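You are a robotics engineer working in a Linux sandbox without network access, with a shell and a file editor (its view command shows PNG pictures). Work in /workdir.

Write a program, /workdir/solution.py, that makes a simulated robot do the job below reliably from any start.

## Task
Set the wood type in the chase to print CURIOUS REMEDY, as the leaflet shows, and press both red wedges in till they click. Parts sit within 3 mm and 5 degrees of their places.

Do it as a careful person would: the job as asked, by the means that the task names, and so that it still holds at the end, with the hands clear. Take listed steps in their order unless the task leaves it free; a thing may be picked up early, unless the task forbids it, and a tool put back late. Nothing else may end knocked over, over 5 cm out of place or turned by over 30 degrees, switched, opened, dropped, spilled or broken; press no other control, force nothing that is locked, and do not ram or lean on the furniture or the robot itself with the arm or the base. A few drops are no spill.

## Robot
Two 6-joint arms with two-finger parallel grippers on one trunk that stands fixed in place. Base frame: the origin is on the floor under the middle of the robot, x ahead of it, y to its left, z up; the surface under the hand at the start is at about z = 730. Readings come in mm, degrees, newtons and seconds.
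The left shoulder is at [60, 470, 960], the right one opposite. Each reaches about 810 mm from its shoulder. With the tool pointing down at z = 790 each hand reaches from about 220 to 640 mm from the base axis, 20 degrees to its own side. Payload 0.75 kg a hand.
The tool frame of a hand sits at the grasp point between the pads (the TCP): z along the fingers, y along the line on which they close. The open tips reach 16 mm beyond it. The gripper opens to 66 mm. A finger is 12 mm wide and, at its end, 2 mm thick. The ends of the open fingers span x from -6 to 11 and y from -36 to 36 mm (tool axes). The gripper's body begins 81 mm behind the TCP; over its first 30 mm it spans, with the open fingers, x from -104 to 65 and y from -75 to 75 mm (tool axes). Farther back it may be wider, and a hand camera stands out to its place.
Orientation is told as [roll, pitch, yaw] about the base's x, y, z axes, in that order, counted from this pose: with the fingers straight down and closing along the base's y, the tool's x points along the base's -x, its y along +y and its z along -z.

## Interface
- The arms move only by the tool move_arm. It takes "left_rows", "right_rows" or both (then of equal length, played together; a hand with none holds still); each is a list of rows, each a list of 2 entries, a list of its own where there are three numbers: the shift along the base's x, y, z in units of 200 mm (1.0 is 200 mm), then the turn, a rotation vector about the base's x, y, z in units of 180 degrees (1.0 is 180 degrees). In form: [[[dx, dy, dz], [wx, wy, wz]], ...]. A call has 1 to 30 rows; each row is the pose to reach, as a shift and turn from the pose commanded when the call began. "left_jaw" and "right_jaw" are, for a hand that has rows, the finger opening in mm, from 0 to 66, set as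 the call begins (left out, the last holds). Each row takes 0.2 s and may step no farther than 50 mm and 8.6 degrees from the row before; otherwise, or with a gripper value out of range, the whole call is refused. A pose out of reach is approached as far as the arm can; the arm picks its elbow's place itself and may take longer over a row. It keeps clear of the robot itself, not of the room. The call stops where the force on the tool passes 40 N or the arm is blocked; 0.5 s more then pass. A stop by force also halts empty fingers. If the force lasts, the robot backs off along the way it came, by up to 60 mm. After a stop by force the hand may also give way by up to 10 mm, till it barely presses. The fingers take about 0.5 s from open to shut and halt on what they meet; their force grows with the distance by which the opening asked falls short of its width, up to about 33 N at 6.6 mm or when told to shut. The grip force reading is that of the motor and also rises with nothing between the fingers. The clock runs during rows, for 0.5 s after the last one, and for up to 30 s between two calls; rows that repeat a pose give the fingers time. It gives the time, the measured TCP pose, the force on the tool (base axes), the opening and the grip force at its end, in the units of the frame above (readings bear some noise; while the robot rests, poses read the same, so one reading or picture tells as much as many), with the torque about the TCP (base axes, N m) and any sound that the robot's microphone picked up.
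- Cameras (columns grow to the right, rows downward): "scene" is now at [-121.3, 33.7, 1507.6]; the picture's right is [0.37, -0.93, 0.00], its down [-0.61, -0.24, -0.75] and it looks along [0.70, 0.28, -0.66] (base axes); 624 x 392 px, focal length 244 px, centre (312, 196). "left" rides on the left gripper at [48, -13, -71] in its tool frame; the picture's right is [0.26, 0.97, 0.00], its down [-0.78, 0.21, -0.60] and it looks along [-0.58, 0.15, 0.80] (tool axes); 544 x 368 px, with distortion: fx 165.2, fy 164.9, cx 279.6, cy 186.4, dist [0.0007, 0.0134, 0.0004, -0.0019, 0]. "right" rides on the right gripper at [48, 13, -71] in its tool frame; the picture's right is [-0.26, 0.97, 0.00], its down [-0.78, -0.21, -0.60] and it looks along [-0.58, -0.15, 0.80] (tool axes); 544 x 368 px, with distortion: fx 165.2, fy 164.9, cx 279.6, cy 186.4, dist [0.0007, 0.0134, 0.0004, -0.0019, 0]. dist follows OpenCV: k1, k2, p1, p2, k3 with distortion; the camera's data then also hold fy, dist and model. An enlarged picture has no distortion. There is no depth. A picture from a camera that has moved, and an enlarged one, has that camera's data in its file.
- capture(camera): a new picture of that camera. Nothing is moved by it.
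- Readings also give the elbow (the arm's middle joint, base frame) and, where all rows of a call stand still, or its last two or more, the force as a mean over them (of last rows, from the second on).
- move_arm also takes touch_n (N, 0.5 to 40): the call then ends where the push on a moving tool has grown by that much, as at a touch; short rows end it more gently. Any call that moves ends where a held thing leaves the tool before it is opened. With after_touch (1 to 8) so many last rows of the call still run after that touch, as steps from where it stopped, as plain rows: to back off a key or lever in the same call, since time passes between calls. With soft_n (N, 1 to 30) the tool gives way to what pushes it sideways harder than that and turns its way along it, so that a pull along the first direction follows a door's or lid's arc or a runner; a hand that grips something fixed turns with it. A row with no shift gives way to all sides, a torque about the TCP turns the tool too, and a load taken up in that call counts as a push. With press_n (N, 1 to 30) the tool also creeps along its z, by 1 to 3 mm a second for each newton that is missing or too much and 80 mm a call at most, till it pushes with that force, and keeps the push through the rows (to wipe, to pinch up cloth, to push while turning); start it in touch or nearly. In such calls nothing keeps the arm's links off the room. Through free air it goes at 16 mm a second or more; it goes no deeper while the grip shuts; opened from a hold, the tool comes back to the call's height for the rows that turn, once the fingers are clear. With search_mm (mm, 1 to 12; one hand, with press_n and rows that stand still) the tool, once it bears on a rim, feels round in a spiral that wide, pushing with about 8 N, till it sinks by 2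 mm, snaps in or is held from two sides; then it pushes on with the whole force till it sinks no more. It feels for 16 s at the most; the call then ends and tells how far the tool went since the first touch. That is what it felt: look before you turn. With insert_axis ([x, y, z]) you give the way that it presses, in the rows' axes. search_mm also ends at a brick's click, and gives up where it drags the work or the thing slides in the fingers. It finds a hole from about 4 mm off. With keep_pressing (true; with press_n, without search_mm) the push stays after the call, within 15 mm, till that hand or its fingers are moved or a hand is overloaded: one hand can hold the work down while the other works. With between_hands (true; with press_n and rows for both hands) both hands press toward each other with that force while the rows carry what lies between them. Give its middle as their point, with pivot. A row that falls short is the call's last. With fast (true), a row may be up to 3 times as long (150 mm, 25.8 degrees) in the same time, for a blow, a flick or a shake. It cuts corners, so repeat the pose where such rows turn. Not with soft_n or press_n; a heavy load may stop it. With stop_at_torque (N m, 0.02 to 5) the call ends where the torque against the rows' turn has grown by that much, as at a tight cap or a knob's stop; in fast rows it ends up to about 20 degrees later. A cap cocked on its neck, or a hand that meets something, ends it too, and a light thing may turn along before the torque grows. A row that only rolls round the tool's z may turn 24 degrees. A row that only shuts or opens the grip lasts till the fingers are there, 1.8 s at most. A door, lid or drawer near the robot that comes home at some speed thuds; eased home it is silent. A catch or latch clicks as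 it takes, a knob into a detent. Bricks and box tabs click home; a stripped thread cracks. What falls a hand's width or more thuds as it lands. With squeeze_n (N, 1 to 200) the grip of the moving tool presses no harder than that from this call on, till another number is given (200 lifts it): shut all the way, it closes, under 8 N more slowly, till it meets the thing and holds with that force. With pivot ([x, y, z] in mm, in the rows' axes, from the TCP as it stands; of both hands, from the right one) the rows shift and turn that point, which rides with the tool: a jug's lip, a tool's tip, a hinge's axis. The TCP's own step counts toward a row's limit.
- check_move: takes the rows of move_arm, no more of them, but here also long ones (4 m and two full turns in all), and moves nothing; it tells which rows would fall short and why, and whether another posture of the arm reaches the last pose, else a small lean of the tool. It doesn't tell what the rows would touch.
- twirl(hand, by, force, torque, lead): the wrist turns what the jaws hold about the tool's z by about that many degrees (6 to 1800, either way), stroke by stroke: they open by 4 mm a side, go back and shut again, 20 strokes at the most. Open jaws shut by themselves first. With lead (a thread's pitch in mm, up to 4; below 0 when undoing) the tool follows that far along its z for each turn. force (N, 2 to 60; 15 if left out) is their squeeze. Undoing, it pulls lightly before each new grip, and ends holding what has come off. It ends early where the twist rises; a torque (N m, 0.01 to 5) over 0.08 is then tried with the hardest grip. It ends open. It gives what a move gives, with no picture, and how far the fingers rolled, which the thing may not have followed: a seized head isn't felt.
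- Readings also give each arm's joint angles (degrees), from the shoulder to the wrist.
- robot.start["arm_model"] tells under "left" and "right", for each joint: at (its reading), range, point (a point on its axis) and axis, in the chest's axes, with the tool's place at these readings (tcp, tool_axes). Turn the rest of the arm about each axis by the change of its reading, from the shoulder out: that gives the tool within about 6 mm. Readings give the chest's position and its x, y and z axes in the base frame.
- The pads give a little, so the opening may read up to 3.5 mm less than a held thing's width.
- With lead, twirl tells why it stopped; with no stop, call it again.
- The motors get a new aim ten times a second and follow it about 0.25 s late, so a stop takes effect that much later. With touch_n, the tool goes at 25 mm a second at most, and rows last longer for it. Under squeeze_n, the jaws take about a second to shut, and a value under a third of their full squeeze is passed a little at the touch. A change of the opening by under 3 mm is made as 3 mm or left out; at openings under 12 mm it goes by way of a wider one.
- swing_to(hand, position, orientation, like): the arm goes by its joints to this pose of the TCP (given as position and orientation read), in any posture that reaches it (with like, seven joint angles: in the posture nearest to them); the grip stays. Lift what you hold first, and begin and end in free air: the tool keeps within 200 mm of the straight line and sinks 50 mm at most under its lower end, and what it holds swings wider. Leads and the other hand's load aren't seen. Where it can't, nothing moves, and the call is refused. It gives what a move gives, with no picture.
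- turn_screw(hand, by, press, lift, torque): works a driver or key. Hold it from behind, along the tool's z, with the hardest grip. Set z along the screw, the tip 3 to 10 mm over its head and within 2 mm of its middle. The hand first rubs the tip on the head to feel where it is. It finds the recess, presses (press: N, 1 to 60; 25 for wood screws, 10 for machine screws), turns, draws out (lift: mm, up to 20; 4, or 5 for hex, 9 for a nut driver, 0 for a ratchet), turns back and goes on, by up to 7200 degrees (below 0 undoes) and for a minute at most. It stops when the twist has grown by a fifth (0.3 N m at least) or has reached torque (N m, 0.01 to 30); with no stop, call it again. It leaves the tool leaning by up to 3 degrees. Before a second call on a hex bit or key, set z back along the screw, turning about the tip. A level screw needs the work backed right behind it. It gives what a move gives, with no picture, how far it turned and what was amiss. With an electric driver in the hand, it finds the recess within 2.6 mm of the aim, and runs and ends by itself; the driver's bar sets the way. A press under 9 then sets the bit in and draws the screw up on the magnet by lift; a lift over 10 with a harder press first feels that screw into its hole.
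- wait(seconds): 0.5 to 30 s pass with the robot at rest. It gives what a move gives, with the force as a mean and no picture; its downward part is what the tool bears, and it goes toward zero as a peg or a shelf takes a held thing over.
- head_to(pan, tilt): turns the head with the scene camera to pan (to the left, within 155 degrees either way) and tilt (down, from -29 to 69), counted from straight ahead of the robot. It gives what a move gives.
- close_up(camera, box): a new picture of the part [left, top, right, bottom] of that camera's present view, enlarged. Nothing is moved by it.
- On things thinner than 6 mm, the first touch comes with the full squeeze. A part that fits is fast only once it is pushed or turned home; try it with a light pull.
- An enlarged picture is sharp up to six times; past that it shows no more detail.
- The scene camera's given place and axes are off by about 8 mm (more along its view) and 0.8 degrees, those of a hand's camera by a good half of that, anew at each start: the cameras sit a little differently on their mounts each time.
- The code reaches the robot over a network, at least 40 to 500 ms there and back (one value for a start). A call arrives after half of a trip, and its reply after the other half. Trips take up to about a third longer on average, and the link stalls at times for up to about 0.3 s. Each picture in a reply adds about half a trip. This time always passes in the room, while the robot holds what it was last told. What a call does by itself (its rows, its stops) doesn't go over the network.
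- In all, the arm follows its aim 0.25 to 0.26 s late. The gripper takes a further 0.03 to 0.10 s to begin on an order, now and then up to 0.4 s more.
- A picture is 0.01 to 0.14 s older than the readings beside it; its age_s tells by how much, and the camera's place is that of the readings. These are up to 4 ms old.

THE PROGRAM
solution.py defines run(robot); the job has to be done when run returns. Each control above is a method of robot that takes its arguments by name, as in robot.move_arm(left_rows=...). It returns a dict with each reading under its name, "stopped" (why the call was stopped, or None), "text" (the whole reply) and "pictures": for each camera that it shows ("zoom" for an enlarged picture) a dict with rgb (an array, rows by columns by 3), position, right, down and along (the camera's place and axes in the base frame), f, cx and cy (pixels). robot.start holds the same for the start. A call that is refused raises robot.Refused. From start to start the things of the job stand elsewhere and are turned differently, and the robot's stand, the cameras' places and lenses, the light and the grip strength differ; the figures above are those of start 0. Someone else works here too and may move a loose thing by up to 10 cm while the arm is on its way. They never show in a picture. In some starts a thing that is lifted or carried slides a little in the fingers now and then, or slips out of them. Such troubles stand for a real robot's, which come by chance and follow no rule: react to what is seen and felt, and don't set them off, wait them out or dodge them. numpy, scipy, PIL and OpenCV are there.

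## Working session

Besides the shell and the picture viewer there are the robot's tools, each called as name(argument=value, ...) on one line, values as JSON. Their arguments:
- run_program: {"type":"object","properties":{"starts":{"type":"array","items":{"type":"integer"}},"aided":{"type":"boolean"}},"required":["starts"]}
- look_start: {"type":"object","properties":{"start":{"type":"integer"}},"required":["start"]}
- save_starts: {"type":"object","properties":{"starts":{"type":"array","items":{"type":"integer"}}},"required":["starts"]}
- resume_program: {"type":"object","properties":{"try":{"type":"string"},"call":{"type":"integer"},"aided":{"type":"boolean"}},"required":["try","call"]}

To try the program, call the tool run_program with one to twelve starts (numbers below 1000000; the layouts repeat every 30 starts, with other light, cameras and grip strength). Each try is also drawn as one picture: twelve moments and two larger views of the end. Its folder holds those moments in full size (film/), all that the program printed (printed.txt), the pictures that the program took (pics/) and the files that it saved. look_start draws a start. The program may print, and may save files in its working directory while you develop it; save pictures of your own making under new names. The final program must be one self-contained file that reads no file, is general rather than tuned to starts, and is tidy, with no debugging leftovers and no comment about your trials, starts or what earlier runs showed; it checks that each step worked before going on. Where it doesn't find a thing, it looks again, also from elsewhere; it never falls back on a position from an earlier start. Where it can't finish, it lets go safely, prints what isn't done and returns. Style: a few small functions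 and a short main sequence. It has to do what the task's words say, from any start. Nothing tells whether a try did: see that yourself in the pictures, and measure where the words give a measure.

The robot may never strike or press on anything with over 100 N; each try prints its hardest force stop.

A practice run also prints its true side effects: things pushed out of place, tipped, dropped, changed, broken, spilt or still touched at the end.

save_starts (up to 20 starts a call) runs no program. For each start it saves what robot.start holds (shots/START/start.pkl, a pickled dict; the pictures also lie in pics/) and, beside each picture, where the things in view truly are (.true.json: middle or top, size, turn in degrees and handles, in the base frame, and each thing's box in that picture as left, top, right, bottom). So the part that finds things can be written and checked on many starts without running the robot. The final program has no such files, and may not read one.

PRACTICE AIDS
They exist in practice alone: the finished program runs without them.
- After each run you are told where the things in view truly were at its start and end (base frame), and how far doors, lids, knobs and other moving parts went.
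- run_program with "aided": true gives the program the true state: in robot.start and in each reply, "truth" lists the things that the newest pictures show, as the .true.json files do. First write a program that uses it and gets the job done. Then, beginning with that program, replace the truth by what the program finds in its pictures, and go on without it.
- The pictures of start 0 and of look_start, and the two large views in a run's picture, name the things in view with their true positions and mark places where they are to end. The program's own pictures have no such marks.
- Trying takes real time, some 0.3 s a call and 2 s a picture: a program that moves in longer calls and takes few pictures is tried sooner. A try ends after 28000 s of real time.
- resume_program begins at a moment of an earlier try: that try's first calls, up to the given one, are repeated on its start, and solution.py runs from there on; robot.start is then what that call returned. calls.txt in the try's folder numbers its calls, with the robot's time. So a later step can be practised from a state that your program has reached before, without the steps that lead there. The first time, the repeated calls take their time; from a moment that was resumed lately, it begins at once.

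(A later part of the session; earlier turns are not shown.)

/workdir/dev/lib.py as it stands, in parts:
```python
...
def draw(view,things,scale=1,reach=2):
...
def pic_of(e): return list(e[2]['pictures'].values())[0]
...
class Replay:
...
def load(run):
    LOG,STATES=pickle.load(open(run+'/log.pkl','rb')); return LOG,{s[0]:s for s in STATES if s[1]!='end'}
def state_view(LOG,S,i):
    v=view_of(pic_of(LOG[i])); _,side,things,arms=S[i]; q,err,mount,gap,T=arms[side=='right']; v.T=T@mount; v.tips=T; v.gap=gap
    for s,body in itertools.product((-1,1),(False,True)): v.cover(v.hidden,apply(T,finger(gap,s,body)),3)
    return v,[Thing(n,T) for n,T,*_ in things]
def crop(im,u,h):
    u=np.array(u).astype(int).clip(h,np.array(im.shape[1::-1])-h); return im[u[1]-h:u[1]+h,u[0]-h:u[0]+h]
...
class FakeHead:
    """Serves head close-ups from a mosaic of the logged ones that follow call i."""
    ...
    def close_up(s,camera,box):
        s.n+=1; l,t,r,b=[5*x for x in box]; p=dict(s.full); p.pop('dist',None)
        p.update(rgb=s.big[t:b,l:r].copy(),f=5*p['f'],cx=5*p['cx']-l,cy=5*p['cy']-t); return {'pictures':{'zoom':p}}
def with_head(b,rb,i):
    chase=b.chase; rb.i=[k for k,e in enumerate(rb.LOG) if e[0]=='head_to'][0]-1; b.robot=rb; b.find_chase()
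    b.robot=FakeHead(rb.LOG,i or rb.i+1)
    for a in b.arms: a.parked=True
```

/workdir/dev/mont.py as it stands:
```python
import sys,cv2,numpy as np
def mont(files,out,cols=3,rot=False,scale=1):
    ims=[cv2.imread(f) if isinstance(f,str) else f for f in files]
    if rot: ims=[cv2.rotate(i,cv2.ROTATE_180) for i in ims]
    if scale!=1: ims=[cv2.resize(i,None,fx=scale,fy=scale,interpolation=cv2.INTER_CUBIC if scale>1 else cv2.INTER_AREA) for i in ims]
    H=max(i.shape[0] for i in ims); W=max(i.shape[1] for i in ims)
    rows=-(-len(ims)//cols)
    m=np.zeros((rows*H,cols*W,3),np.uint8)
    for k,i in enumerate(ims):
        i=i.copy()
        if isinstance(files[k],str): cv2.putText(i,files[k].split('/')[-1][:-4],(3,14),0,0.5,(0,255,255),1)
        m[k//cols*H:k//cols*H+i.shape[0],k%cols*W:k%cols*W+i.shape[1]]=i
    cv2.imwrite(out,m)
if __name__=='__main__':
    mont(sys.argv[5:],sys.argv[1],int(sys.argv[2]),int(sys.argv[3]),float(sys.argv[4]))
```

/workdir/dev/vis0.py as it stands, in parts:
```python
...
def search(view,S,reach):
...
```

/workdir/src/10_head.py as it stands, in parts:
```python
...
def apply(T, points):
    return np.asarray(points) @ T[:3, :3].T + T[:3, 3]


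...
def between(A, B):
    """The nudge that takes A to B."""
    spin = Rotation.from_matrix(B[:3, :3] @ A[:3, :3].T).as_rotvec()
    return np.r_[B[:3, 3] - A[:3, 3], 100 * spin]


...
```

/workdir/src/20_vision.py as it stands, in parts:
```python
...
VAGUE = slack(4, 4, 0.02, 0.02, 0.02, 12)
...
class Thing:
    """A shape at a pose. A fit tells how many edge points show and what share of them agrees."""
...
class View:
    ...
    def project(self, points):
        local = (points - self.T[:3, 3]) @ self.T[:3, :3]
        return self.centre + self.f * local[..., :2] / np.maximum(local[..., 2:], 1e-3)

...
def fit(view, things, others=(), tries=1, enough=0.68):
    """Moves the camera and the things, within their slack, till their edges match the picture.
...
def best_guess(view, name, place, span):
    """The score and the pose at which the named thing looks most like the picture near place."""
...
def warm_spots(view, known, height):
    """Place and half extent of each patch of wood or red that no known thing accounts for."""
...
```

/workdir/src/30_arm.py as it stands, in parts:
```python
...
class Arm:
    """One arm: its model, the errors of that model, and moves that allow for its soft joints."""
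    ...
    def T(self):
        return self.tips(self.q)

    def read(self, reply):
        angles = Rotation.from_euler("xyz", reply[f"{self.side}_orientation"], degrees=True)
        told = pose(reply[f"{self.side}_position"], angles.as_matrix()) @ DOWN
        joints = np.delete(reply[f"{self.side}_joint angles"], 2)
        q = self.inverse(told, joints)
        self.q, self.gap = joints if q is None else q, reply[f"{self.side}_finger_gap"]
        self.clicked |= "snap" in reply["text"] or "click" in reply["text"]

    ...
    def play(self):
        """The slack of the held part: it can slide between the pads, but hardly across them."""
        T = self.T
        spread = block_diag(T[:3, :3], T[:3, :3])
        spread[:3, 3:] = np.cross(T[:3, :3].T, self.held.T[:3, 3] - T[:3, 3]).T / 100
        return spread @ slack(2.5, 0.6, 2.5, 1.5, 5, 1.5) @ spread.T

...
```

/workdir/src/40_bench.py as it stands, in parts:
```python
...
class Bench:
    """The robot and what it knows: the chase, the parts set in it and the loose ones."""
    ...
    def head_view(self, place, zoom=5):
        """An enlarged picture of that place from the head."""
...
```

run_program(starts=[7,8,12,15,16,17,18,19,20,21], aided=true)

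```text
start 7: the program ran to its end; ended at 1236 s after 458 calls; force stops 0; side effects: none; picture: runs/022_start7/film.png
truly, at the start (base frame, mm): spacing bar middle [625.0, 195.0, 747.0], turned -89.0 degrees; star type block middle [606.0, 365.0, 753.0], turned 85.0 degrees; letter c block middle [528.0, 15.0, 753.0], turned -88.0 degrees; letter u block middle [450.0, 15.0, 753.0], turned -92.0 degrees; letter r block middle [528.0, -51.0, 753.0], turned -83.0 degrees; letter i block middle [606.0, 431.0, 753.0], turned -94.0 degrees; letter o block middle [528.0, 497.0, 753.0], turned -97.0 degrees; letter u block middle [450.0, 365.0, 753.0], turned -92.0 degrees; letter s block middle [450.0, -51.0, 753.0], turned 97.0 degrees; letter r block middle [528.0, 431.0, 753.0], turned -84.0 degrees; letter e block middle [450.0, 431.0, 753.0], turned 85.0 degrees; letter m block middle [606.0, 15.0, 753.0], turned -91.0 degrees; letter e block middle [528.0, -117.0, 753.0], turned -83.0 degrees; letter d block middle [450.0, 497.0, 753.0], turned 96.0 degrees; letter y block middle [450.0, -117.0, 753.0], turned -88.0 degrees; cog type block middle [528.0, 365.0, 753.0], turned -88.0 degrees
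truly, at the end (base frame, mm): spacing bar middle [495.0, 190.0, 753.0], turned -90.0 degrees; star type block middle [524.0, 96.0, 759.0], turned 90.0 degrees; letter c block middle [524.0, 119.0, 759.0], turned -90.0 degrees; letter u block middle [523.0, 145.0, 759.0], turned -90.0 degrees; letter r block middle [467.0, 99.0, 759.0], turned -90.0 degrees; letter i block middle [523.0, 191.0, 759.0], turned -90.0 degrees; letter o block middle [523.0, 211.0, 759.0], turned -90.0 degrees; letter u block middle [523.0, 238.0, 759.0], turned -90.0 degrees; letter s block middle [523.0, 264.0, 759.0], turned -90.0 degrees; letter r block middle [523.0, 171.0, 759.0], turned -90.0 degrees; letter e block middle [466.0, 124.0, 759.0], turned -90.0 degrees; letter m block middle [466.0, 152.0, 759.0], turned -90.0 degrees; letter e block middle [466.0, 180.0, 759.0], turned -90.0 degrees; letter d block middle [466.0, 205.0, 759.0], turned -90.0 degrees; letter y block middle [466.0, 231.0, 759.0], turned -90.0 degrees; cog type block middle [466.0, 260.0, 759.0], turned -90.0 degrees
Both rows are set and both wedges have clicked.

start 8: the program ran to its end; ended at 1017 s after 432 calls; force stops 0; side effects: none; picture: runs/022_start8/film.png
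truly, at the start (base frame, mm): spacing bar middle [625.0, 195.0, 747.0], turned -89.0 degrees; star type block middle [606.0, 365.0, 753.0], turned 85.0 degrees; letter c block middle [528.0, 15.0, 753.0], turned -88.0 degrees; letter u block middle [450.0, 15.0, 753.0], turned -92.0 degrees; letter r block middle [528.0, -51.0, 753.0], turned -83.0 degrees; letter i block middle [606.0, 431.0, 753.0], turned -94.0 degrees; letter o block middle [528.0, 497.0, 753.0], turned -97.0 degrees; letter u block middle [450.0, 365.0, 753.0], turned -92.0 degrees; letter s block middle [450.0, -51.0, 753.0], turned 97.0 degrees; letter r block middle [528.0, 431.0, 753.0], turned -84.0 degrees; letter e block middle [450.0, 431.0, 753.0], turned 85.0 degrees; letter m block middle [606.0, 15.0, 753.0], turned -91.0 degrees; letter e block middle [528.0, -117.0, 753.0], turned -83.0 degrees; letter d block middle [450.0, 497.0, 753.0], turned 96.0 degrees; letter y block middle [450.0, -117.0, 753.0], turned -88.0 degrees; cog type block middle [528.0, 365.0, 753.0], turned -88.0 degrees
truly, at the end (base frame, mm): spacing bar middle [496.0, 189.0, 753.0], turned -90.0 degrees; star type block middle [524.0, 96.0, 759.0], turned 90.0 degrees; letter c block middle [524.0, 119.0, 759.0], turned -90.0 degrees; letter u block middle [524.0, 145.0, 759.0], turned -90.0 degrees; letter r block middle [467.0, 99.0, 759.0], turned -90.0 degrees; letter i block middle [524.0, 191.0, 759.0], turned -90.0 degrees; letter o block middle [524.0, 211.0, 759.0], turned -90.0 degrees; letter u block middle [524.0, 237.0, 759.0], turned -90.0 degrees; letter s block middle [524.0, 265.0, 759.0], turned -90.0 degrees; letter r block middle [524.0, 171.0, 759.0], turned -90.0 degrees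; letter e block middle [467.0, 124.0, 759.0], turned -90.0 degrees; letter m block middle [468.0, 152.0, 759.0], turned -90.0 degrees; letter e block middle [436.0, -2.0, 753.0], turned -93.0 degrees; letter d block middle [450.0, 497.0, 753.0], turned 96.0 degrees; letter y block middle [450.0, -117.0, 753.0], turned -88.0 degrees; cog type block middle [528.0, 365.0, 753.0], turned -88.0 degrees
Not finished, because the E is not set: the E sits askew in the fingers. Not in the chase: cog D wedge wedge Y E

start 12: the program ran to its end; ended at 147 s after 107 calls; force stops 0; side effects: none; picture: runs/022_start12/film.png
truly, at the start (base frame, mm): spacing bar middle [625.0, 195.0, 747.0], turned -89.0 degrees; star type block middle [606.0, 365.0, 753.0], turned 85.0 degrees; letter c block middle [528.0, 15.0, 753.0], turned -88.0 degrees; letter u block middle [450.0, 15.0, 753.0], turned -92.0 degrees; letter r block middle [528.0, -51.0, 753.0], turned -83.0 degrees; letter i block middle [606.0, 431.0, 753.0], turned -94.0 degrees; letter o block middle [528.0, 497.0, 753.0], turned -97.0 degrees; letter u block middle [450.0, 365.0, 753.0], turned -92.0 degrees; letter s block middle [450.0, -51.0, 753.0], turned 97.0 degrees; letter r block middle [528.0, 431.0, 753.0], turned -84.0 degrees; letter e block middle [450.0, 431.0, 753.0], turned 85.0 degrees; letter m block middle [606.0, 15.0, 753.0], turned -91.0 degrees; letter e block middle [528.0, -117.0, 753.0], turned -83.0 degrees; letter d block middle [450.0, 497.0, 753.0], turned 96.0 degrees; letter y block middle [450.0, -117.0, 753.0], turned -88.0 degrees; cog type block middle [528.0, 365.0, 753.0], turned -88.0 degrees
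truly, at the end (base frame, mm): spacing bar middle [493.0, 186.0, 758.0], turned -91.0 degrees; star type block middle [606.0, 365.0, 753.0], turned 85.0 degrees; letter c block middle [528.0, 15.0, 753.0], turned -88.0 degrees; letter u block middle [450.0, 15.0, 753.0], turned -92.0 degrees; letter r block middle [528.0, -51.0, 753.0], turned -83.0 degrees; letter i block middle [606.0, 431.0, 753.0], turned -94.0 degrees; letter o block middle [528.0, 497.0, 753.0], turned -97.0 degrees; letter u block middle [450.0, 365.0, 753.0], turned -92.0 degrees; letter s block middle [450.0, -51.0, 753.0], turned 97.0 degrees; letter r block middle [528.0, 431.0, 753.0], turned -84.0 degrees; letter e block middle [450.0, 431.0, 753.0], turned 85.0 degrees; letter m block middle [606.0, 15.0, 753.0], turned -91.0 degrees; letter e block middle [528.0, -117.0, 753.0], turned -83.0 degrees; letter d block middle [450.0, 497.0, 753.0], turned 96.0 degrees; letter y block middle [450.0, -117.0, 753.0], turned -88.0 degrees; cog type block middle [528.0, 365.0, 753.0], turned -88.0 degrees
Not finished, because the bar is not set: no bar was found within reach. Not in the chase: wedge wedge S cog Y C R M R star U E E U D O I bar

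start 15: the program ran to its end; ended at 945 s after 364 calls; force stops 0; side effects: none; picture: runs/022_start15/film.png
truly, at the start (base frame, mm): spacing bar middle [625.0, 195.0, 747.0], turned -89.0 degrees; star type block middle [606.0, 365.0, 753.0], turned 85.0 degrees; letter c block middle [528.0, 15.0, 753.0], turned -88.0 degrees; letter u block middle [450.0, 15.0, 753.0], turned -92.0 degrees; letter r block middle [528.0, -51.0, 753.0], turned -83.0 degrees; letter i block middle [606.0, 431.0, 753.0], turned -94.0 degrees; letter o block middle [528.0, 497.0, 753.0], turned -97.0 degrees; letter u block middle [450.0, 365.0, 753.0], turned -92.0 degrees; letter s block middle [450.0, -51.0, 753.0], turned 97.0 degrees; letter r block middle [528.0, 431.0, 753.0], turned -84.0 degrees; letter e block middle [450.0, 431.0, 753.0], turned 85.0 degrees; letter m block middle [606.0, 15.0, 753.0], turned -91.0 degrees; letter e block middle [528.0, -117.0, 753.0], turned -83.0 degrees; letter d block middle [450.0, 497.0, 753.0], turned 96.0 degrees; letter y block middle [450.0, -117.0, 753.0], turned -88.0 degrees; cog type block middle [528.0, 365.0, 753.0], turned -88.0 degrees
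truly, at the end (base frame, mm): spacing bar middle [496.0, 189.0, 753.0], turned -90.0 degrees; star type block middle [524.0, 96.0, 759.0], turned 90.0 degrees; letter c block middle [524.0, 119.0, 759.0], turned -90.0 degrees; letter u block middle [524.0, 145.0, 759.0], turned -90.0 degrees; letter r block middle [467.0, 99.0, 759.0], turned -90.0 degrees; letter i block middle [524.0, 191.0, 759.0], turned -90.0 degrees; letter o block middle [524.0, 211.0, 759.0], turned -90.0 degrees; letter u block middle [524.0, 237.0, 759.0], turned -90.0 degrees; letter s block middle [524.0, 263.0, 759.0], turned -90.0 degrees; letter r block middle [524.0, 171.0, 759.0], turned -90.0 degrees; letter e block middle [467.0, 124.0, 759.0], turned -90.0 degrees; letter m block middle [467.0, 152.0, 759.0], turned -90.0 degrees; letter e block middle [467.0, 180.0, 759.0], turned -90.0 degrees; letter d block middle [467.0, 205.0, 759.0], turned -90.0 degrees; letter y block middle [467.0, 231.0, 759.0], turned -90.0 degrees; cog type block middle [467.0, 260.0, 759.0], turned -90.0 degrees
Both rows are set and both wedges have clicked.

start 16: the program ran to its end; ended at 930 s after 343 calls; force stops 0; side effects: none; picture: runs/022_start16/film.png
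truly, at the start (base frame, mm): spacing bar middle [625.0, 195.0, 747.0], turned -89.0 degrees; star type block middle [606.0, 365.0, 753.0], turned 85.0 degrees; letter c block middle [528.0, 15.0, 753.0], turned -88.0 degrees; letter u block middle [450.0, 15.0, 753.0], turned -92.0 degrees; letter r block middle [528.0, -51.0, 753.0], turned -83.0 degrees; letter i block middle [606.0, 431.0, 753.0], turned -94.0 degrees; letter o block middle [528.0, 497.0, 753.0], turned -97.0 degrees; letter u block middle [450.0, 365.0, 753.0], turned -92.0 degrees; letter s block middle [450.0, -51.0, 753.0], turned 97.0 degrees; letter r block middle [528.0, 431.0, 753.0], turned -84.0 degrees; letter e block middle [450.0, 431.0, 753.0], turned 85.0 degrees; letter m block middle [606.0, 15.0, 753.0], turned -91.0 degrees; letter e block middle [528.0, -117.0, 753.0], turned -83.0 degrees; letter d block middle [450.0, 497.0, 753.0], turned 96.0 degrees; letter y block middle [450.0, -117.0, 753.0], turned -88.0 degrees; cog type block middle [528.0, 365.0, 753.0], turned -88.0 degrees
truly, at the end (base frame, mm): spacing bar middle [496.0, 189.0, 753.0], turned -90.0 degrees; star type block middle [524.0, 96.0, 759.0], turned 90.0 degrees; letter c block middle [524.0, 119.0, 759.0], turned -90.0 degrees; letter u block middle [524.0, 145.0, 759.0], turned -90.0 degrees; letter r block middle [467.0, 99.0, 759.0], turned -90.0 degrees; letter i block middle [524.0, 191.0, 759.0], turned -90.0 degrees; letter o block middle [524.0, 211.0, 759.0], turned -90.0 degrees; letter u block middle [524.0, 237.0, 759.0], turned -90.0 degrees; letter s block middle [524.0, 264.0, 759.0], turned -90.0 degrees; letter r block middle [524.0, 171.0, 759.0], turned -90.0 degrees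; letter e block middle [467.0, 124.0, 759.0], turned -90.0 degrees; letter m block middle [467.0, 152.0, 759.0], turned -90.0 degrees; letter e block middle [467.0, 180.0, 759.0], turned -90.0 degrees; letter d block middle [467.0, 205.0, 759.0], turned -90.0 degrees; letter y block middle [467.0, 231.0, 759.0], turned -90.0 degrees; cog type block middle [467.0, 260.0, 759.0], turned -90.0 degrees
Both rows are set and both wedges have clicked.

start 17: the program ran to its end; ended at 813 s after 319 calls; force stops 0; side effects: none; picture: runs/022_start17/film.png
truly, at the start (base frame, mm): spacing bar middle [625.0, 195.0, 747.0], turned -89.0 degrees; star type block middle [606.0, 365.0, 753.0], turned 85.0 degrees; letter c block middle [528.0, 15.0, 753.0], turned -88.0 degrees; letter u block middle [450.0, 15.0, 753.0], turned -92.0 degrees; letter r block middle [528.0, -51.0, 753.0], turned -83.0 degrees; letter i block middle [606.0, 431.0, 753.0], turned -94.0 degrees; letter o block middle [528.0, 497.0, 753.0], turned -97.0 degrees; letter u block middle [450.0, 365.0, 753.0], turned -92.0 degrees; letter s block middle [450.0, -51.0, 753.0], turned 97.0 degrees; letter r block middle [528.0, 431.0, 753.0], turned -84.0 degrees; letter e block middle [450.0, 431.0, 753.0], turned 85.0 degrees; letter m block middle [606.0, 15.0, 753.0], turned -91.0 degrees; letter e block middle [528.0, -117.0, 753.0], turned -83.0 degrees; letter d block middle [450.0, 497.0, 753.0], turned 96.0 degrees; letter y block middle [450.0, -117.0, 753.0], turned -88.0 degrees; cog type block middle [528.0, 365.0, 753.0], turned -88.0 degrees
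truly, at the end (base frame, mm): spacing bar middle [496.0, 189.0, 753.0], turned -90.0 degrees; star type block middle [524.0, 96.0, 759.0], turned 90.0 degrees; letter c block middle [524.0, 119.0, 759.0], turned -90.0 degrees; letter u block middle [524.0, 145.0, 759.0], turned -90.0 degrees; letter r block middle [467.0, 99.0, 759.0], turned -90.0 degrees; letter i block middle [524.0, 191.0, 759.0], turned -90.0 degrees; letter o block middle [524.0, 211.0, 759.0], turned -90.0 degrees; letter u block middle [524.0, 237.0, 759.0], turned -90.0 degrees; letter s block middle [524.0, 263.0, 759.0], turned -90.0 degrees; letter r block middle [524.0, 171.0, 759.0], turned -90.0 degrees; letter e block middle [467.0, 124.0, 759.0], turned -90.0 degrees; letter m block middle [467.0, 152.0, 759.0], turned -90.0 degrees; letter e block middle [467.0, 180.0, 759.0], turned -90.0 degrees; letter d block middle [467.0, 205.0, 759.0], turned -90.0 degrees; letter y block middle [468.0, 231.0, 759.0], turned -90.0 degrees; cog type block middle [468.0, 260.0, 759.0], turned -90.0 degrees
Both rows are set and both wedges have clicked.

start 18: the program ran to its end; ended at 878 s after 327 calls; force stops 0; side effects: none; picture: runs/022_start18/film.png
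truly, at the start (base frame, mm): spacing bar middle [625.0, 195.0, 747.0], turned -89.0 degrees; star type block middle [606.0, 365.0, 753.0], turned 85.0 degrees; letter c block middle [528.0, 15.0, 753.0], turned -88.0 degrees; letter u block middle [450.0, 15.0, 753.0], turned -92.0 degrees; letter r block middle [528.0, -51.0, 753.0], turned -83.0 degrees; letter i block middle [606.0, 431.0, 753.0], turned -94.0 degrees; letter o block middle [528.0, 497.0, 753.0], turned -97.0 degrees; letter u block middle [450.0, 365.0, 753.0], turned -92.0 degrees; letter s block middle [450.0, -51.0, 753.0], turned 97.0 degrees; letter r block middle [528.0, 431.0, 753.0], turned -84.0 degrees; letter e block middle [450.0, 431.0, 753.0], turned 85.0 degrees; letter m block middle [606.0, 15.0, 753.0], turned -91.0 degrees; letter e block middle [528.0, -117.0, 753.0], turned -83.0 degrees; letter d block middle [450.0, 497.0, 753.0], turned 96.0 degrees; letter y block middle [450.0, -117.0, 753.0], turned -88.0 degrees; cog type block middle [528.0, 365.0, 753.0], turned -88.0 degrees
truly, at the end (base frame, mm): spacing bar middle [496.0, 189.0, 753.0], turned -90.0 degrees; star type block middle [524.0, 96.0, 759.0], turned 90.0 degrees; letter c block middle [524.0, 119.0, 759.0], turned -90.0 degrees; letter u block middle [524.0, 145.0, 759.0], turned -90.0 degrees; letter r block middle [467.0, 99.0, 759.0], turned -90.0 degrees; letter i block middle [524.0, 191.0, 759.0], turned -90.0 degrees; letter o block middle [524.0, 211.0, 759.0], turned -90.0 degrees; letter u block middle [524.0, 237.0, 759.0], turned -90.0 degrees; letter s block middle [524.0, 263.0, 759.0], turned -89.0 degrees; letter r block middle [524.0, 171.0, 759.0], turned -90.0 degrees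; letter e block middle [467.0, 124.0, 759.0], turned -90.0 degrees; letter m block middle [467.0, 152.0, 759.0], turned -90.0 degrees; letter e block middle [467.0, 180.0, 759.0], turned -90.0 degrees; letter d block middle [467.0, 205.0, 759.0], turned -90.0 degrees; letter y block middle [468.0, 231.0, 759.0], turned -90.0 degrees; cog type block middle [468.0, 260.0, 759.0], turned -90.0 degrees
Both rows are set and both wedges have clicked.

start 19: the program ran to its end; ended at 768 s after 310 calls; force stops 0; side effects: none; picture: runs/022_start19/film.png
truly, at the start (base frame, mm): spacing bar middle [625.0, 195.0, 747.0], turned -89.0 degrees; star type block middle [606.0, 365.0, 753.0], turned 85.0 degrees; letter c block middle [528.0, 15.0, 753.0], turned -88.0 degrees; letter u block middle [450.0, 15.0, 753.0], turned -92.0 degrees; letter r block middle [528.0, -51.0, 753.0], turned -83.0 degrees; letter i block middle [606.0, 431.0, 753.0], turned -94.0 degrees; letter o block middle [528.0, 497.0, 753.0], turned -97.0 degrees; letter u block middle [450.0, 365.0, 753.0], turned -92.0 degrees; letter s block middle [450.0, -51.0, 753.0], turned 97.0 degrees; letter r block middle [528.0, 431.0, 753.0], turned -84.0 degrees; letter e block middle [450.0, 431.0, 753.0], turned 85.0 degrees; letter m block middle [606.0, 15.0, 753.0], turned -91.0 degrees; letter e block middle [528.0, -117.0, 753.0], turned -83.0 degrees; letter d block middle [450.0, 497.0, 753.0], turned 96.0 degrees; letter y block middle [450.0, -117.0, 753.0], turned -88.0 degrees; cog type block middle [528.0, 365.0, 753.0], turned -88.0 degrees
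truly, at the end (base frame, mm): spacing bar middle [495.0, 189.0, 753.0], turned -90.0 degrees; star type block middle [524.0, 96.0, 759.0], turned 90.0 degrees; letter c block middle [524.0, 119.0, 759.0], turned -90.0 degrees; letter u block middle [524.0, 145.0, 759.0], turned -90.0 degrees; letter r block middle [467.0, 99.0, 759.0], turned -90.0 degrees; letter i block middle [524.0, 191.0, 759.0], turned -90.0 degrees; letter o block middle [524.0, 211.0, 759.0], turned -90.0 degrees; letter u block middle [524.0, 237.0, 759.0], turned -90.0 degrees; letter s block middle [524.0, 264.0, 759.0], turned -90.0 degrees; letter r block middle [524.0, 171.0, 759.0], turned -90.0 degrees; letter e block middle [467.0, 124.0, 759.0], turned -90.0 degrees; letter m block middle [467.0, 152.0, 759.0], turned -90.0 degrees; letter e block middle [467.0, 180.0, 759.0], turned -90.0 degrees; letter d block middle [467.0, 205.0, 759.0], turned -90.0 degrees; letter y block middle [467.0, 231.0, 759.0], turned -90.0 degrees; cog type block middle [467.0, 260.0, 759.0], turned -89.0 degrees
Both rows are set and both wedges have clicked.

start 20: the program ran to its end; ended at 564 s after 210 calls; force stops 0; side effects: typ m is still touched; picture: runs/022_start20/film.png
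truly, at the start (base frame, mm): spacing bar middle [625.0, 195.0, 747.0], turned -89.0 degrees; star type block middle [606.0, 365.0, 753.0], turned 85.0 degrees; letter c block middle [528.0, 15.0, 753.0], turned -88.0 degrees; letter u block middle [450.0, 15.0, 753.0], turned -92.0 degrees; letter r block middle [528.0, -51.0, 753.0], turned -83.0 degrees; letter i block middle [606.0, 431.0, 753.0], turned -94.0 degrees; letter o block middle [528.0, 497.0, 753.0], turned -97.0 degrees; letter u block middle [450.0, 365.0, 753.0], turned -92.0 degrees; letter s block middle [450.0, -51.0, 753.0], turned 97.0 degrees; letter r block middle [528.0, 431.0, 753.0], turned -84.0 degrees; letter e block middle [450.0, 431.0, 753.0], turned 85.0 degrees; letter m block middle [606.0, 15.0, 753.0], turned -91.0 degrees; letter e block middle [528.0, -117.0, 753.0], turned -83.0 degrees; letter d block middle [450.0, 497.0, 753.0], turned 96.0 degrees; letter y block middle [450.0, -117.0, 753.0], turned -88.0 degrees; cog type block middle [528.0, 365.0, 753.0], turned -88.0 degrees
truly, at the end (base frame, mm): spacing bar middle [496.0, 189.0, 753.0], turned -90.0 degrees; star type block middle [524.0, 96.0, 759.0], turned 90.0 degrees; letter c block middle [524.0, 119.0, 759.0], turned -90.0 degrees; letter u block middle [524.0, 145.0, 759.0], turned -90.0 degrees; letter r block middle [467.0, 99.0, 759.0], turned -90.0 degrees; letter i block middle [524.0, 191.0, 759.0], turned -90.0 degrees; letter o block middle [524.0, 211.0, 759.0], turned -90.0 degrees; letter u block middle [524.0, 237.0, 759.0], turned -90.0 degrees; letter s block middle [524.0, 266.0, 759.0], turned -90.0 degrees; letter r block middle [524.0, 171.0, 759.0], turned -90.0 degrees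; letter e block middle [467.0, 124.0, 759.0], turned -90.0 degrees; letter m block middle [286.0, 585.0, 1001.0], turned -92.0 degrees; letter e block middle [528.0, -117.0, 753.0], turned -83.0 degrees; letter d block middle [450.0, 497.0, 753.0], turned 96.0 degrees; letter y block middle [450.0, -117.0, 753.0], turned -88.0 degrees; cog type block middle [528.0, 365.0, 753.0], turned -88.0 degrees
Not finished, because the left arm cannot reach [602.   7. 795.]. Not in the chase: cog M D wedge Y wedge E

start 21: the program ran to its end; ended at 106 s after 83 calls; force stops 0; side effects: none; picture: runs/022_start21/film.png
truly, at the start (base frame, mm): spacing bar middle [625.0, 195.0, 747.0], turned -89.0 degrees; star type block middle [606.0, 365.0, 753.0], turned 85.0 degrees; letter c block middle [528.0, 15.0, 753.0], turned -88.0 degrees; letter u block middle [450.0, 15.0, 753.0], turned -92.0 degrees; letter r block middle [528.0, -51.0, 753.0], turned -83.0 degrees; letter i block middle [606.0, 431.0, 753.0], turned -94.0 degrees; letter o block middle [528.0, 497.0, 753.0], turned -97.0 degrees; letter u block middle [450.0, 365.0, 753.0], turned -92.0 degrees; letter s block middle [450.0, -51.0, 753.0], turned 97.0 degrees; letter r block middle [528.0, 431.0, 753.0], turned -84.0 degrees; letter e block middle [450.0, 431.0, 753.0], turned 85.0 degrees; letter m block middle [606.0, 15.0, 753.0], turned -91.0 degrees; letter e block middle [528.0, -117.0, 753.0], turned -83.0 degrees; letter d block middle [450.0, 497.0, 753.0], turned 96.0 degrees; letter y block middle [450.0, -117.0, 753.0], turned -88.0 degrees; cog type block middle [528.0, 365.0, 753.0], turned -88.0 degrees
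truly, at the end (base frame, mm): spacing bar middle [625.0, 195.0, 747.0], turned -89.0 degrees; star type block middle [606.0, 365.0, 753.0], turned 85.0 degrees; letter c block middle [528.0, 15.0, 753.0], turned -88.0 degrees; letter u block middle [450.0, 15.0, 753.0], turned -92.0 degrees; letter r block middle [528.0, -51.0, 753.0], turned -83.0 degrees; letter i block middle [606.0, 431.0, 753.0], turned -94.0 degrees; letter o block middle [528.0, 497.0, 753.0], turned -97.0 degrees; letter u block middle [450.0, 365.0, 753.0], turned -92.0 degrees; letter s block middle [450.0, -51.0, 753.0], turned 97.0 degrees; letter r block middle [528.0, 431.0, 753.0], turned -84.0 degrees; letter e block middle [450.0, 431.0, 753.0], turned 85.0 degrees; letter m block middle [606.0, 15.0, 753.0], turned -91.0 degrees; letter e block middle [528.0, -117.0, 753.0], turned -83.0 degrees; letter d block middle [450.0, 497.0, 753.0], turned 96.0 degrees; letter y block middle [450.0, -117.0, 753.0], turned -88.0 degrees; cog type block middle [528.0, 365.0, 753.0], turned -88.0 degrees
Not finished, because the bar is not set: no bar was found within reach. Not in the chase: M C wedge I cog U star wedge R U D R S O Y E E bar
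```

```bash
cd /workdir; for s in 7 8 15 16 17 18 19 20; do echo "== $s $(tail -1 runs/022_start$s/notes.txt)"; grep "MISHAP\|missing \['" runs/022_start$s/notes.txt | cut -c1-110 | awk '{k=$0; sub(/^ *[0-9]+ /,"",k); if(k==p) printf " %s",$1; else printf "\n%s",$0; p=k}'; echo; done;  for s in 12 21; do echo == $s; cut -c1-150 runs/022_start$s/notes.txt | head -42 | tail -n +2; done; python3 - <<'E'
exec(open('/workdir/dev/lib.py').read())
ims=[]
for s in (7,15):
    LOG,S=load('runs/022_start%d'%s); ims.append(pic_of(LOG[-1])['rgb'][120:290,150:480,::-1])
cv2.imwrite('/tmp/m.png',cv2.resize(np.hstack(ims),None,fx=1.8,fy=1.8,interpolation=cv2.INTER_CUBIC))
E
```

```text
== 7 cpu 318

 211 MISHAP the E sits askew in the fingers
 305 MISHAP the right hand's picture does not fit 324 341 360 378 397 414
== 8 cpu 256

 210 MISHAP the E sits askew in the fingers 227 245 262 279 296 313 331 348 365 382 399 416
== 15 cpu 239

  29 MISHAP the left hand's picture does not fit
 240 MISHAP the E sits askew in the fingers
== 16 cpu 226

 115 MISHAP the fingers do not hold the U
== 17 cpu 239

== 18 cpu 212

 194 MISHAP the E is not where it was
== 19 cpu 201

== 20 cpu 202

 188 MISHAP the left hand's picture does not fit
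== 12
  20 calibrated [-4.2  6.1 -4.1 -0.3 -0.4 -0.4 -0.8 -0.1 -0.5  0.2 -0.8  1.8 -0.   0.1  0.   0.2 -0.1  0.3]
  23 calibrated [ 2.8 -2.3 -2.7  0.8  0.1 -0.2  0.4  0.  -0.3 -1.1 -0.4 -0.3 -0.  -0.   0.  -0.2 -0.   0. ]
  23 LEG bar left 2.34 [629.8 194.7 741.7] -> [499.7 189.6 747.6] [ 0.  -0.4 -0.9]
  26 find bar 227 1.00
  27 down [ 2.  -0.3  1.9  0.1 -0.7 -0.4]
  29 lifted 18.90 [ 0.  -0.  -0.6  0.1 -0.   0. ]
  31 grip [-0.1 -2.3  0.8  1.4  1.7  0.4] 0.82
  33 near [  4.3  -2.7  17.    0.5 -13.7   0.1]
  34 sunk [ -7.6  -0.5   3.8   1.3 -14.8  -5.8]
  35 home [-2.  -0.7  1.8  0.6 -0.2 -1.5]
  37 left [-1.6  0.   1.1  0.9 -1.1 -1.8] 0.71 True
  37 MISHAP the bar does not sit in its place
  55 missing ['bar']
  55 MISHAP no bar was found within reach
  72 missing ['bar']
  72 MISHAP no bar was found within reach
  89 missing ['bar']
  89 END the bar is not set: no bar was found within reach
cpu 122
== 21
  31 calibrated [ 2.   4.7  2.2 -0.3 -0.2  0.3  0.5  0.1 -0.1 -0.6  0.3 -0.3 -0.   0.  -0.   0.1  0.1 -0. ]
  34 calibrated [ -9.5 -14.1  -0.8  -0.1  -0.3   1.1  -1.9  -0.4   0.4   2.7  -0.3   3.4   0.1  -0.1  -0.   -0.1  -0.1  -0.5]
  34 MISHAP no bar was found within reach
  50 missing ['bar']
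  50 MISHAP no bar was found within reach
  66 missing ['bar']
  66 END the bar is not set: no bar was found within reach
cpu 107
```

View /tmp/m.png

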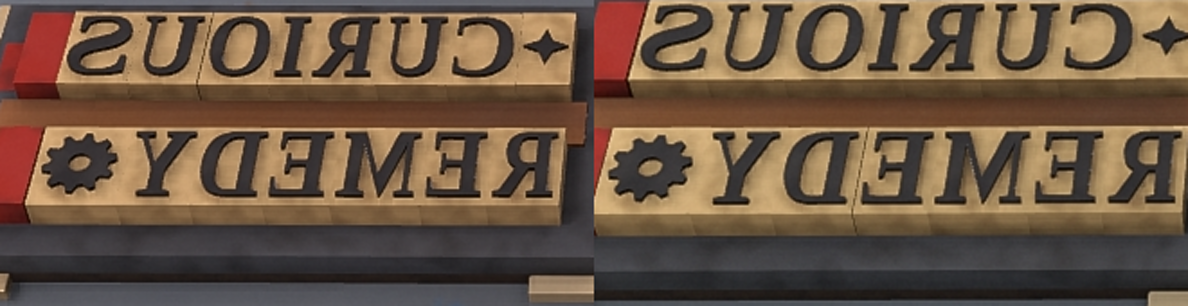

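```bash
cd /workdir && grep -B5 " 210 MISHAP" runs/022_start8/notes.txt | cut -c1-130 | head -2;  grep -B4 " 305 MISHAP" runs/022_start7/notes.txt | cut -c1-130| head -1; python3 - <<'E'
exec(open('/workdir/dev/lib.py').read())
ims=[]
for s,i in ((8,210),(7,305),(20,188),(15,29)):
    LOG,S=load('runs/022_start%d'%s); v,th=state_view(LOG,S,i); ims.append(draw(v,th))
    print(s,[(n,int(sh),round(float(ag),2)) for n,T,sh,ag,_ in S[i][2] if sh>10])
rb=Replay('runs/022_start21'); b=Bench(rb); with_head(b,rb,0); v=b.head_view(np.array([600,190,750.])); sp=warm_spots(v,[],b.level+12); print([(p,round(s)) for p,s in sp if s>50])
p=max(sp,key=lambda s:s[1])[0]; p[2]=b.level; sc,n,T=best_guess(v,'bar',p,50); t=Thing('bar',T,VAGUE/4); fit(v,[t],[b.chase]); print(sc,T[:3,3],t.agrees,t.shown)
ims.append(cv2.resize(draw(v,[t,b.chase]),(544,342)))
rb=Replay('runs/022_start12'); ims.append(cv2.resize(FakeHead(rb.LOG,38).close_up('scene',[190,160,320,240])['pictures']['zoom']['rgb'][:,:,::-1],(544,335)))
mont(ims,'/tmp/m.png',2)
E
```

```text
 201 stands [-0.4 -1.9  0.   0.  -0.  -0.2] 0.93
 201 LEG E left 1.03 [459.6  -1.9 739.1] -> [479.7 194.1 745. ] [-0.  -0.3 -1. ]
 296 LEG wedge right 8.48 [ 662.3 -102.9  742.4] -> [480.   25.  742.4] [ 0.6  0.1 -0.8]
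8 [('chase', 188, 0.47), ('bar', 141, 0.04), ('star', 13, 0.69), ('R', 69, 0.61), ('I', 45, 0.42), ('O', 91, 0.59), ('U', 167, 0.64), ('S', 113, 0.67), ('R', 70, 0.51), ('E', 47, 0.51), ('Y', 25, 0.52), ('E', 147, 0.87)]
7 [('chase', 108, 0.71), ('bar', 25, 0.2), ('U', 11, 0.18), ('R', 20, 0.3), ('I', 12, 0.08), ('O', 28, 0.11), ('U', 30, 0.17), ('S', 34, 0.24), ('R', 70, 0.5), ('E', 58, 0.29), ('M', 77, 0.29), ('E', 45, 0.2), ('D', 46, 0.17), ('Y', 39, 0.21), ('cog', 47, 0.28), ('wedge', 17, 0.41), ('wedge', 84, 0.9)]
20 [('chase', 141, 0.6), ('bar', 69, 0.14), ('C', 17, 0.47), ('U', 27, 0.41), ('R', 52, 0.13), ('I', 33, 0.21), ('O', 58, 0.17), ('U', 60, 0.1), ('S', 43, 0.12), ('R', 110, 0.33), ('E', 136, 0.3), ('M', 234, 0.72), ('E', 103, 0.45)]
15 [('chase', 111, 0.95), ('wedge', 17, 1.0), ('M', 62, 0.34), ('bar', 233, 0.0)]
[(array([612.42, 197.11, 755.36]), 108), (array([761.07, 102.54, 755.36]), 67), (array([770.26, 310.59, 755.36]), 68)]
0.9025815725326538 [617.95 197.11 743.36] 0.47191011235955055 178
```

View /tmp/m.png

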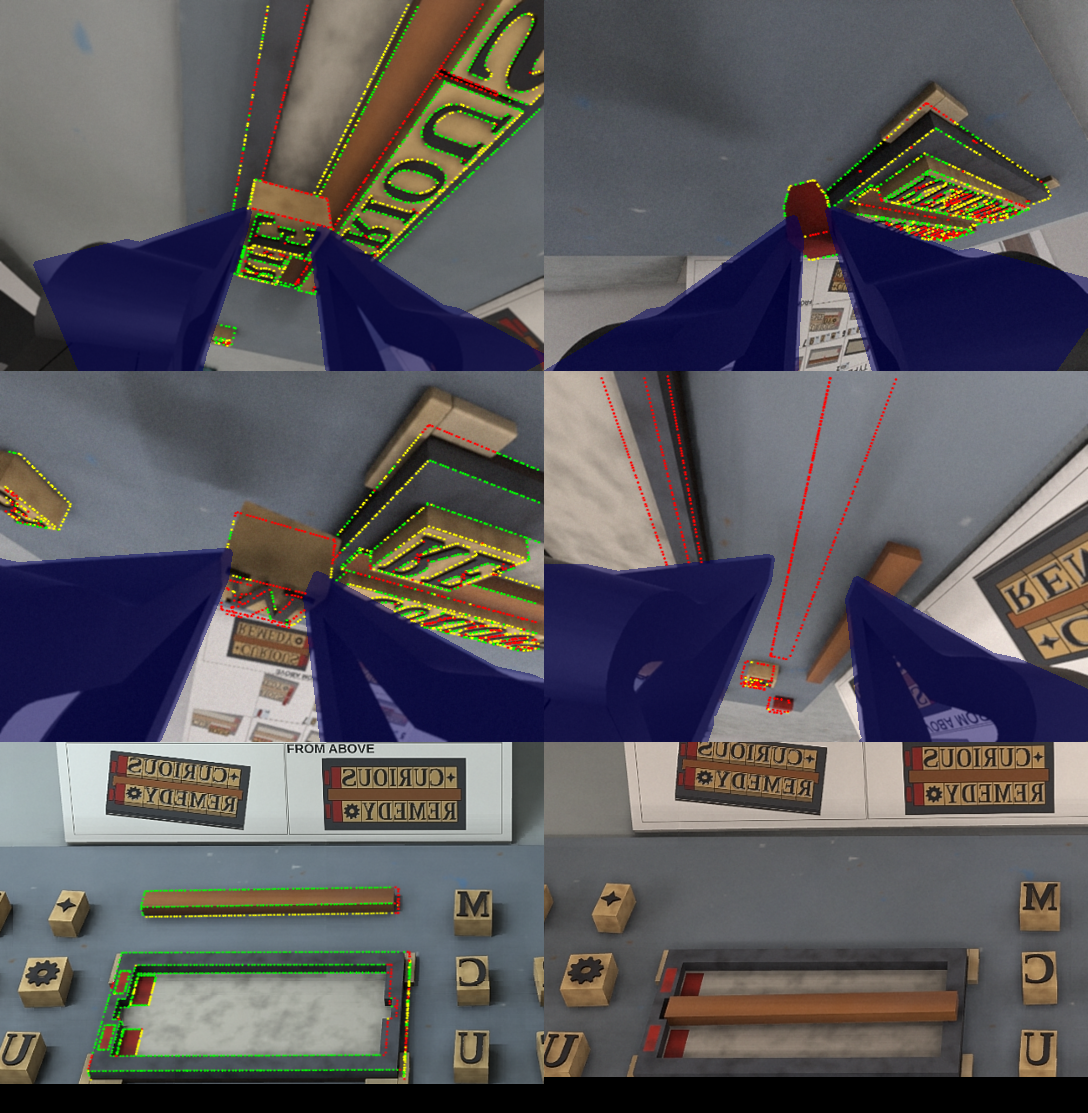

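```bash
cd /workdir && cat > /tmp/t5.py <<'E'
exec(open('/workdir/dev/lib.py').read())
ims=[]
for s,i in ((8,210),(7,211),(15,240)):
    LOG,S=load('runs/022_start%d'%s); v,th=state_view(LOG,S,i); E=max(th,key=lambda t:t.T[2,3]); T0=E.T
    class A: T=v.tips; held=E
    E.slack=Arm.play(A); print(fit(v,[E],[t for t in th if t is not E],tries=12),between(T0,E.T),E.shown,apply(inv(E.T),v.T[:3,3]))
    ims.append(crop(draw(v,[E,th[0]],4),4*v.project(E.middle),200))
mont(ims,'/tmp/m.png',3)
E
python3 /tmp/t5.py; grep -h " grip " runs/022_start1[5-9]/notes.txt | awk '{print $NF}' | sort -n | head -20 | tr '\n' ' '; echo; grep -h " left \[" runs/022_start*/notes.txt | sed 's/.*\] //' | sort -n | head -20 | tr '\n' ' '; echo;  grep -h " find " runs/022_start*/notes.txt | awk '{print $NF,$3}' | sort -n | head -20 | tr '\n' ' '
```

```text
0.3953488372093023 [-0.3   0.5   0.28  1.22  0.29  0.16] 129 [-20.02  74.23  92.16]
0.48333333333333334 [ 0.25  0.08  0.31  1.4   0.11 -0.03] 120 [-15.33  72.17  96.83]
0.5422535211267606 [0.1  0.87 0.33 1.57 0.15 0.15] 142 [-10.59  64.69  88.03]
0.39 0.43 0.56 0.56 0.59 0.60 0.62 0.65 0.67 0.67 0.68 0.69 0.69 0.69 0.69 0.70 0.70 0.70 0.70 0.70 
0.63 True 0.63 True 0.66 True 0.67 True 0.67 True 0.67 True 0.68 True 0.68 True 0.70 True 0.70 True 0.71 True 0.71 True 0.71 True 0.72 True 0.72 True 0.73 True 0.73 True 0.74 True 0.75 True 0.75 True 
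0.00 E 0.67 bar 0.69 cog 0.70 M 0.72 M 0.73 bar 0.74 O 0.75 M 0.75 cog 0.76 E 0.76 U 0.77 M 0.77 R 0.77 S 0.77 cog 0.78 M 0.79 O 0.80 U 0.81 E 0.81 M 
```

View /tmp/m.png

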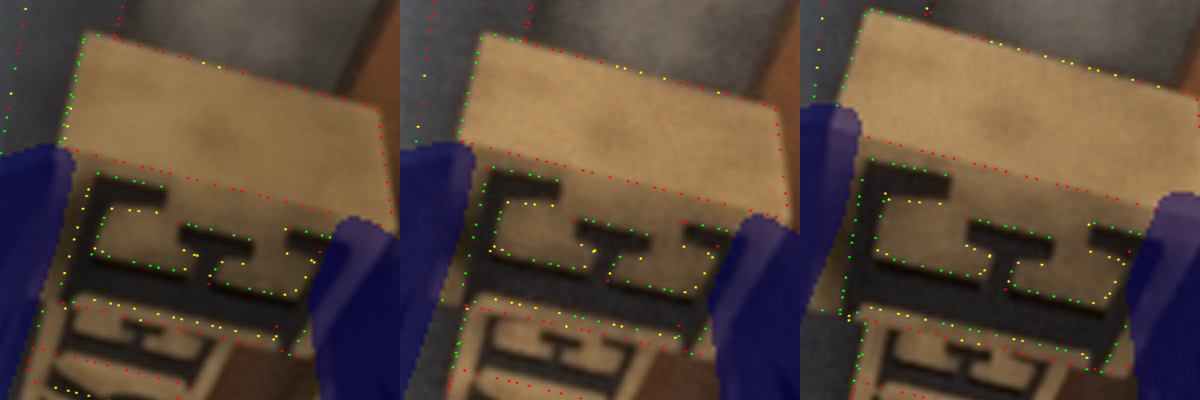

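```bash
cd /workdir && cat > dev/stats.py <<'E'
import re,glob,sys,numpy as np
np.set_printoptions(precision=1,suppress=True,linewidth=170)
D={}
for f in sorted(glob.glob('runs/%s_*/notes.txt'%sys.argv[1])):
    name=None; s=f.split('/')[1]
    for l in open(f).read().splitlines():
        w=l.split()
        if len(w)<3: continue
        if w[1]=='LEG': name=w[2]; kind=name if name in('bar','wedge') else 'block'
        if w[1] in('grip','near','sunk','home','left','put','stands','down','press'):
            v=np.array(re.search(r'\[(.*?)\]',l).group(1).split(),float)
            k=w[1]+(' '+w[2]+w[-1] if w[1]=='press' else '')
            D.setdefault((kind,k),[]).append(abs(v) if k in('near','sunk') else v)
            if k=='grip' and (abs(v[:3]).max()>3 or abs(v[3:]).max()>4) or k=='home' and v[2]>2.5 or k=='stands' and (abs(v[:2]).max()>5 or float(w[-1])<.6) or k=='put' and v[2]>5: print(s,name,l)
if len(sys.argv)>2:
  for k in sorted(D): v=np.array(D[k]); print(k,len(v),v.mean(0),v.std(0))
E
python3 dev/stats.py 022 1; python3 - <<'E'
exec(open('/workdir/dev/lib.py').read())
for run in sorted(glob.glob('runs/02[12]_*')):
    LOG,S=load(run); last={}; out=[]
    for i,e in enumerate(LOG):
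        if 'heard' in e[2]['text']: out.append((i,[l[7:] for l in e[2]['text'].splitlines() if 'heard' in l][0]))
    print(run[5:],out)
E
```

```text
022_start16 M  208 grip [-0.2  0.4  3.  -4.7 -0.  -0. ] 0.75
022_start19 U   65 grip [-0.2  1.1 -3.4 -0.3  0.3  0. ] 0.75
('bar', 'down') 10 [ 0.   0.8  0.1  0.3  0.  -0.1] [1.6 0.7 1.7 0.2 0.6 0.3]
('bar', 'grip') 9 [-0.1 -0.4  0.5 -0.   0.4  0.1] [0.1 1.  0.6 0.6 0.6 0.5]
('bar', 'home') 9 [-0.6  1.  -0.4  0.5 -0.4 -0.7] [0.6 0.8 0.9 0.1 0.4 0.4]
('bar', 'left') 9 [ 0.1  0.2  0.6  0.3 -1.6 -0.1] [0.6 0.3 0.2 0.2 0.9 0.6]
('bar', 'near') 9 [ 4.6  3.  17.9  0.3 14.1  0.3] [0.6 0.5 0.6 0.2 0.2 0.2]
('bar', 'put') 1 [-0.1  0.5  0.9  0.1 -0.2 -0.5] [0. 0. 0. 0. 0. 0.]
('bar', 'stands') 1 [-0.4  0.5  0.   0.   0.  -1.2] [0. 0. 0. 0. 0. 0.]
('bar', 'sunk') 9 [ 1.6  1.2  6.5  0.8 14.2  1.4] [2.1 0.6 1.  0.3 0.3 1.6]
('block', 'down') 156 [-0.3  0.3 -0.3  0.1  0.1 -0.1] [1.  0.9 1.2 0.4 0.4 0.3]
('block', 'grip') 111 [-0.   0.  -0.3 -0.3 -0.  -0.1] [0.1 0.5 0.9 1.  0.2 0.2]
('block', 'home') 111 [ 0.4 -0.1  0.3 -0.6  0.3  1. ] [0.6 1.4 0.4 0.3 0.3 0.4]
('block', 'left') 111 [ 0.1  0.5  0.9  0.3 -0.   0.2] [0.4 0.9 0.4 0.5 0.4 0.4]
('block', 'near') 111 [ 4.8  6.2 27.7  0.3  5.2  0.2] [1.  0.7 1.  0.2 0.4 0.2]
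('block', 'put') 43 [-0.5  0.  -0.7 -0.   0.1 -0. ] [0.7 1.1 1.2 0.3 0.2 0.3]
('block', 'stands') 28 [-0.8 -0.5  0.   0.   0.   0.1] [0.9 0.8 0.  0.  0.  0.7]
('block', 'sunk') 111 [0.7 8.5 0.3 0.5 0.2 0.3] [0.5 1.5 0.3 0.3 0.2 0.2]
('wedge', 'down') 25 [-1.2 -0.5 -0.9  0.1  0.4 -0.1] [0.8 0.8 1.2 0.2 0.3 0.3]
('wedge', 'grip') 12 [ 0.  -0.4 -0.1 -0.  -0.  -0. ] [0.  0.5 0.9 0.4 0.1 0.1]
('wedge', 'home') 12 [ 0.7 -0.2  0.5 -0.5 -0.1  1. ] [1.  0.4 0.5 0.2 0.3 0.3]
('wedge', 'left') 12 [-0.1  0.2  0.6 -0.2 -0.1  0.2] [0.2 0.3 0.3 0.6 0.1 0.4]
('wedge', 'near') 12 [ 4.5  1.6 27.6  0.1  5.   0.2] [0.5 0.4 0.7 0.1 0.2 0.1]
('wedge', 'press 10False') 7 [ 0.5  0.3 -0.1  0.3 -0.3 -0.5] [0.7 0.4 0.3 0.3 0.4 0.3]
('wedge', 'press 10True') 5 [-0.1  0.4 -0.9  0.2 -0.1 -0.1] [0.7 0.3 0.7 0.2 0.2 0.2]
('wedge', 'press 16False') 1 [ 0.7  1.2 -1.2  0.6 -0.3 -0.8] [0. 0. 0. 0. 0. 0.]
('wedge', 'press 16True') 6 [-0.   0.9 -2.   0.5 -0.2 -0.4] [0.5 0.3 0.8 0.4 0.2 0.4]
('wedge', 'press 23True') 1 [ 0.3  1.5 -2.5  0.8 -0.5 -0.2] [0. 0. 0. 0. 0. 0.]
('wedge', 'put') 13 [-0.5 -1.  -0.3 -0.   0.1 -0.2] [1.1 0.7 0.8 0.2 0.2 0.2]
('wedge', 'stands') 6 [ 0.1 -1.   0.   0.   0.  -0.5] [1.3 0.9 0.  0.  0.  1. ]
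('wedge', 'sunk') 12 [1.2 0.7 0.6 0.2 0.3 0.3] [0.4 0.3 0.5 0.1 0.2 0.2]
021_start10 []
021_start11 []
021_start12 []
021_start13 []
021_start14 []
021_start7 []
021_start8 []
021_start9 []
022_start12 []
022_start15 [(328, 'snap'), (355, 'snap')]
022_start16 [(304, 'snap'), (334, 'snap')]
022_start17 [(280, 'snap'), (310, 'snap')]
022_start18 [(291, 'snap'), (318, 'snap')]
022_start19 [(273, 'snap'), (301, 'snap')]
022_start20 []
022_start21 []
022_start7 [(294, 'snap'), (449, 'snap')]
022_start8 []
```

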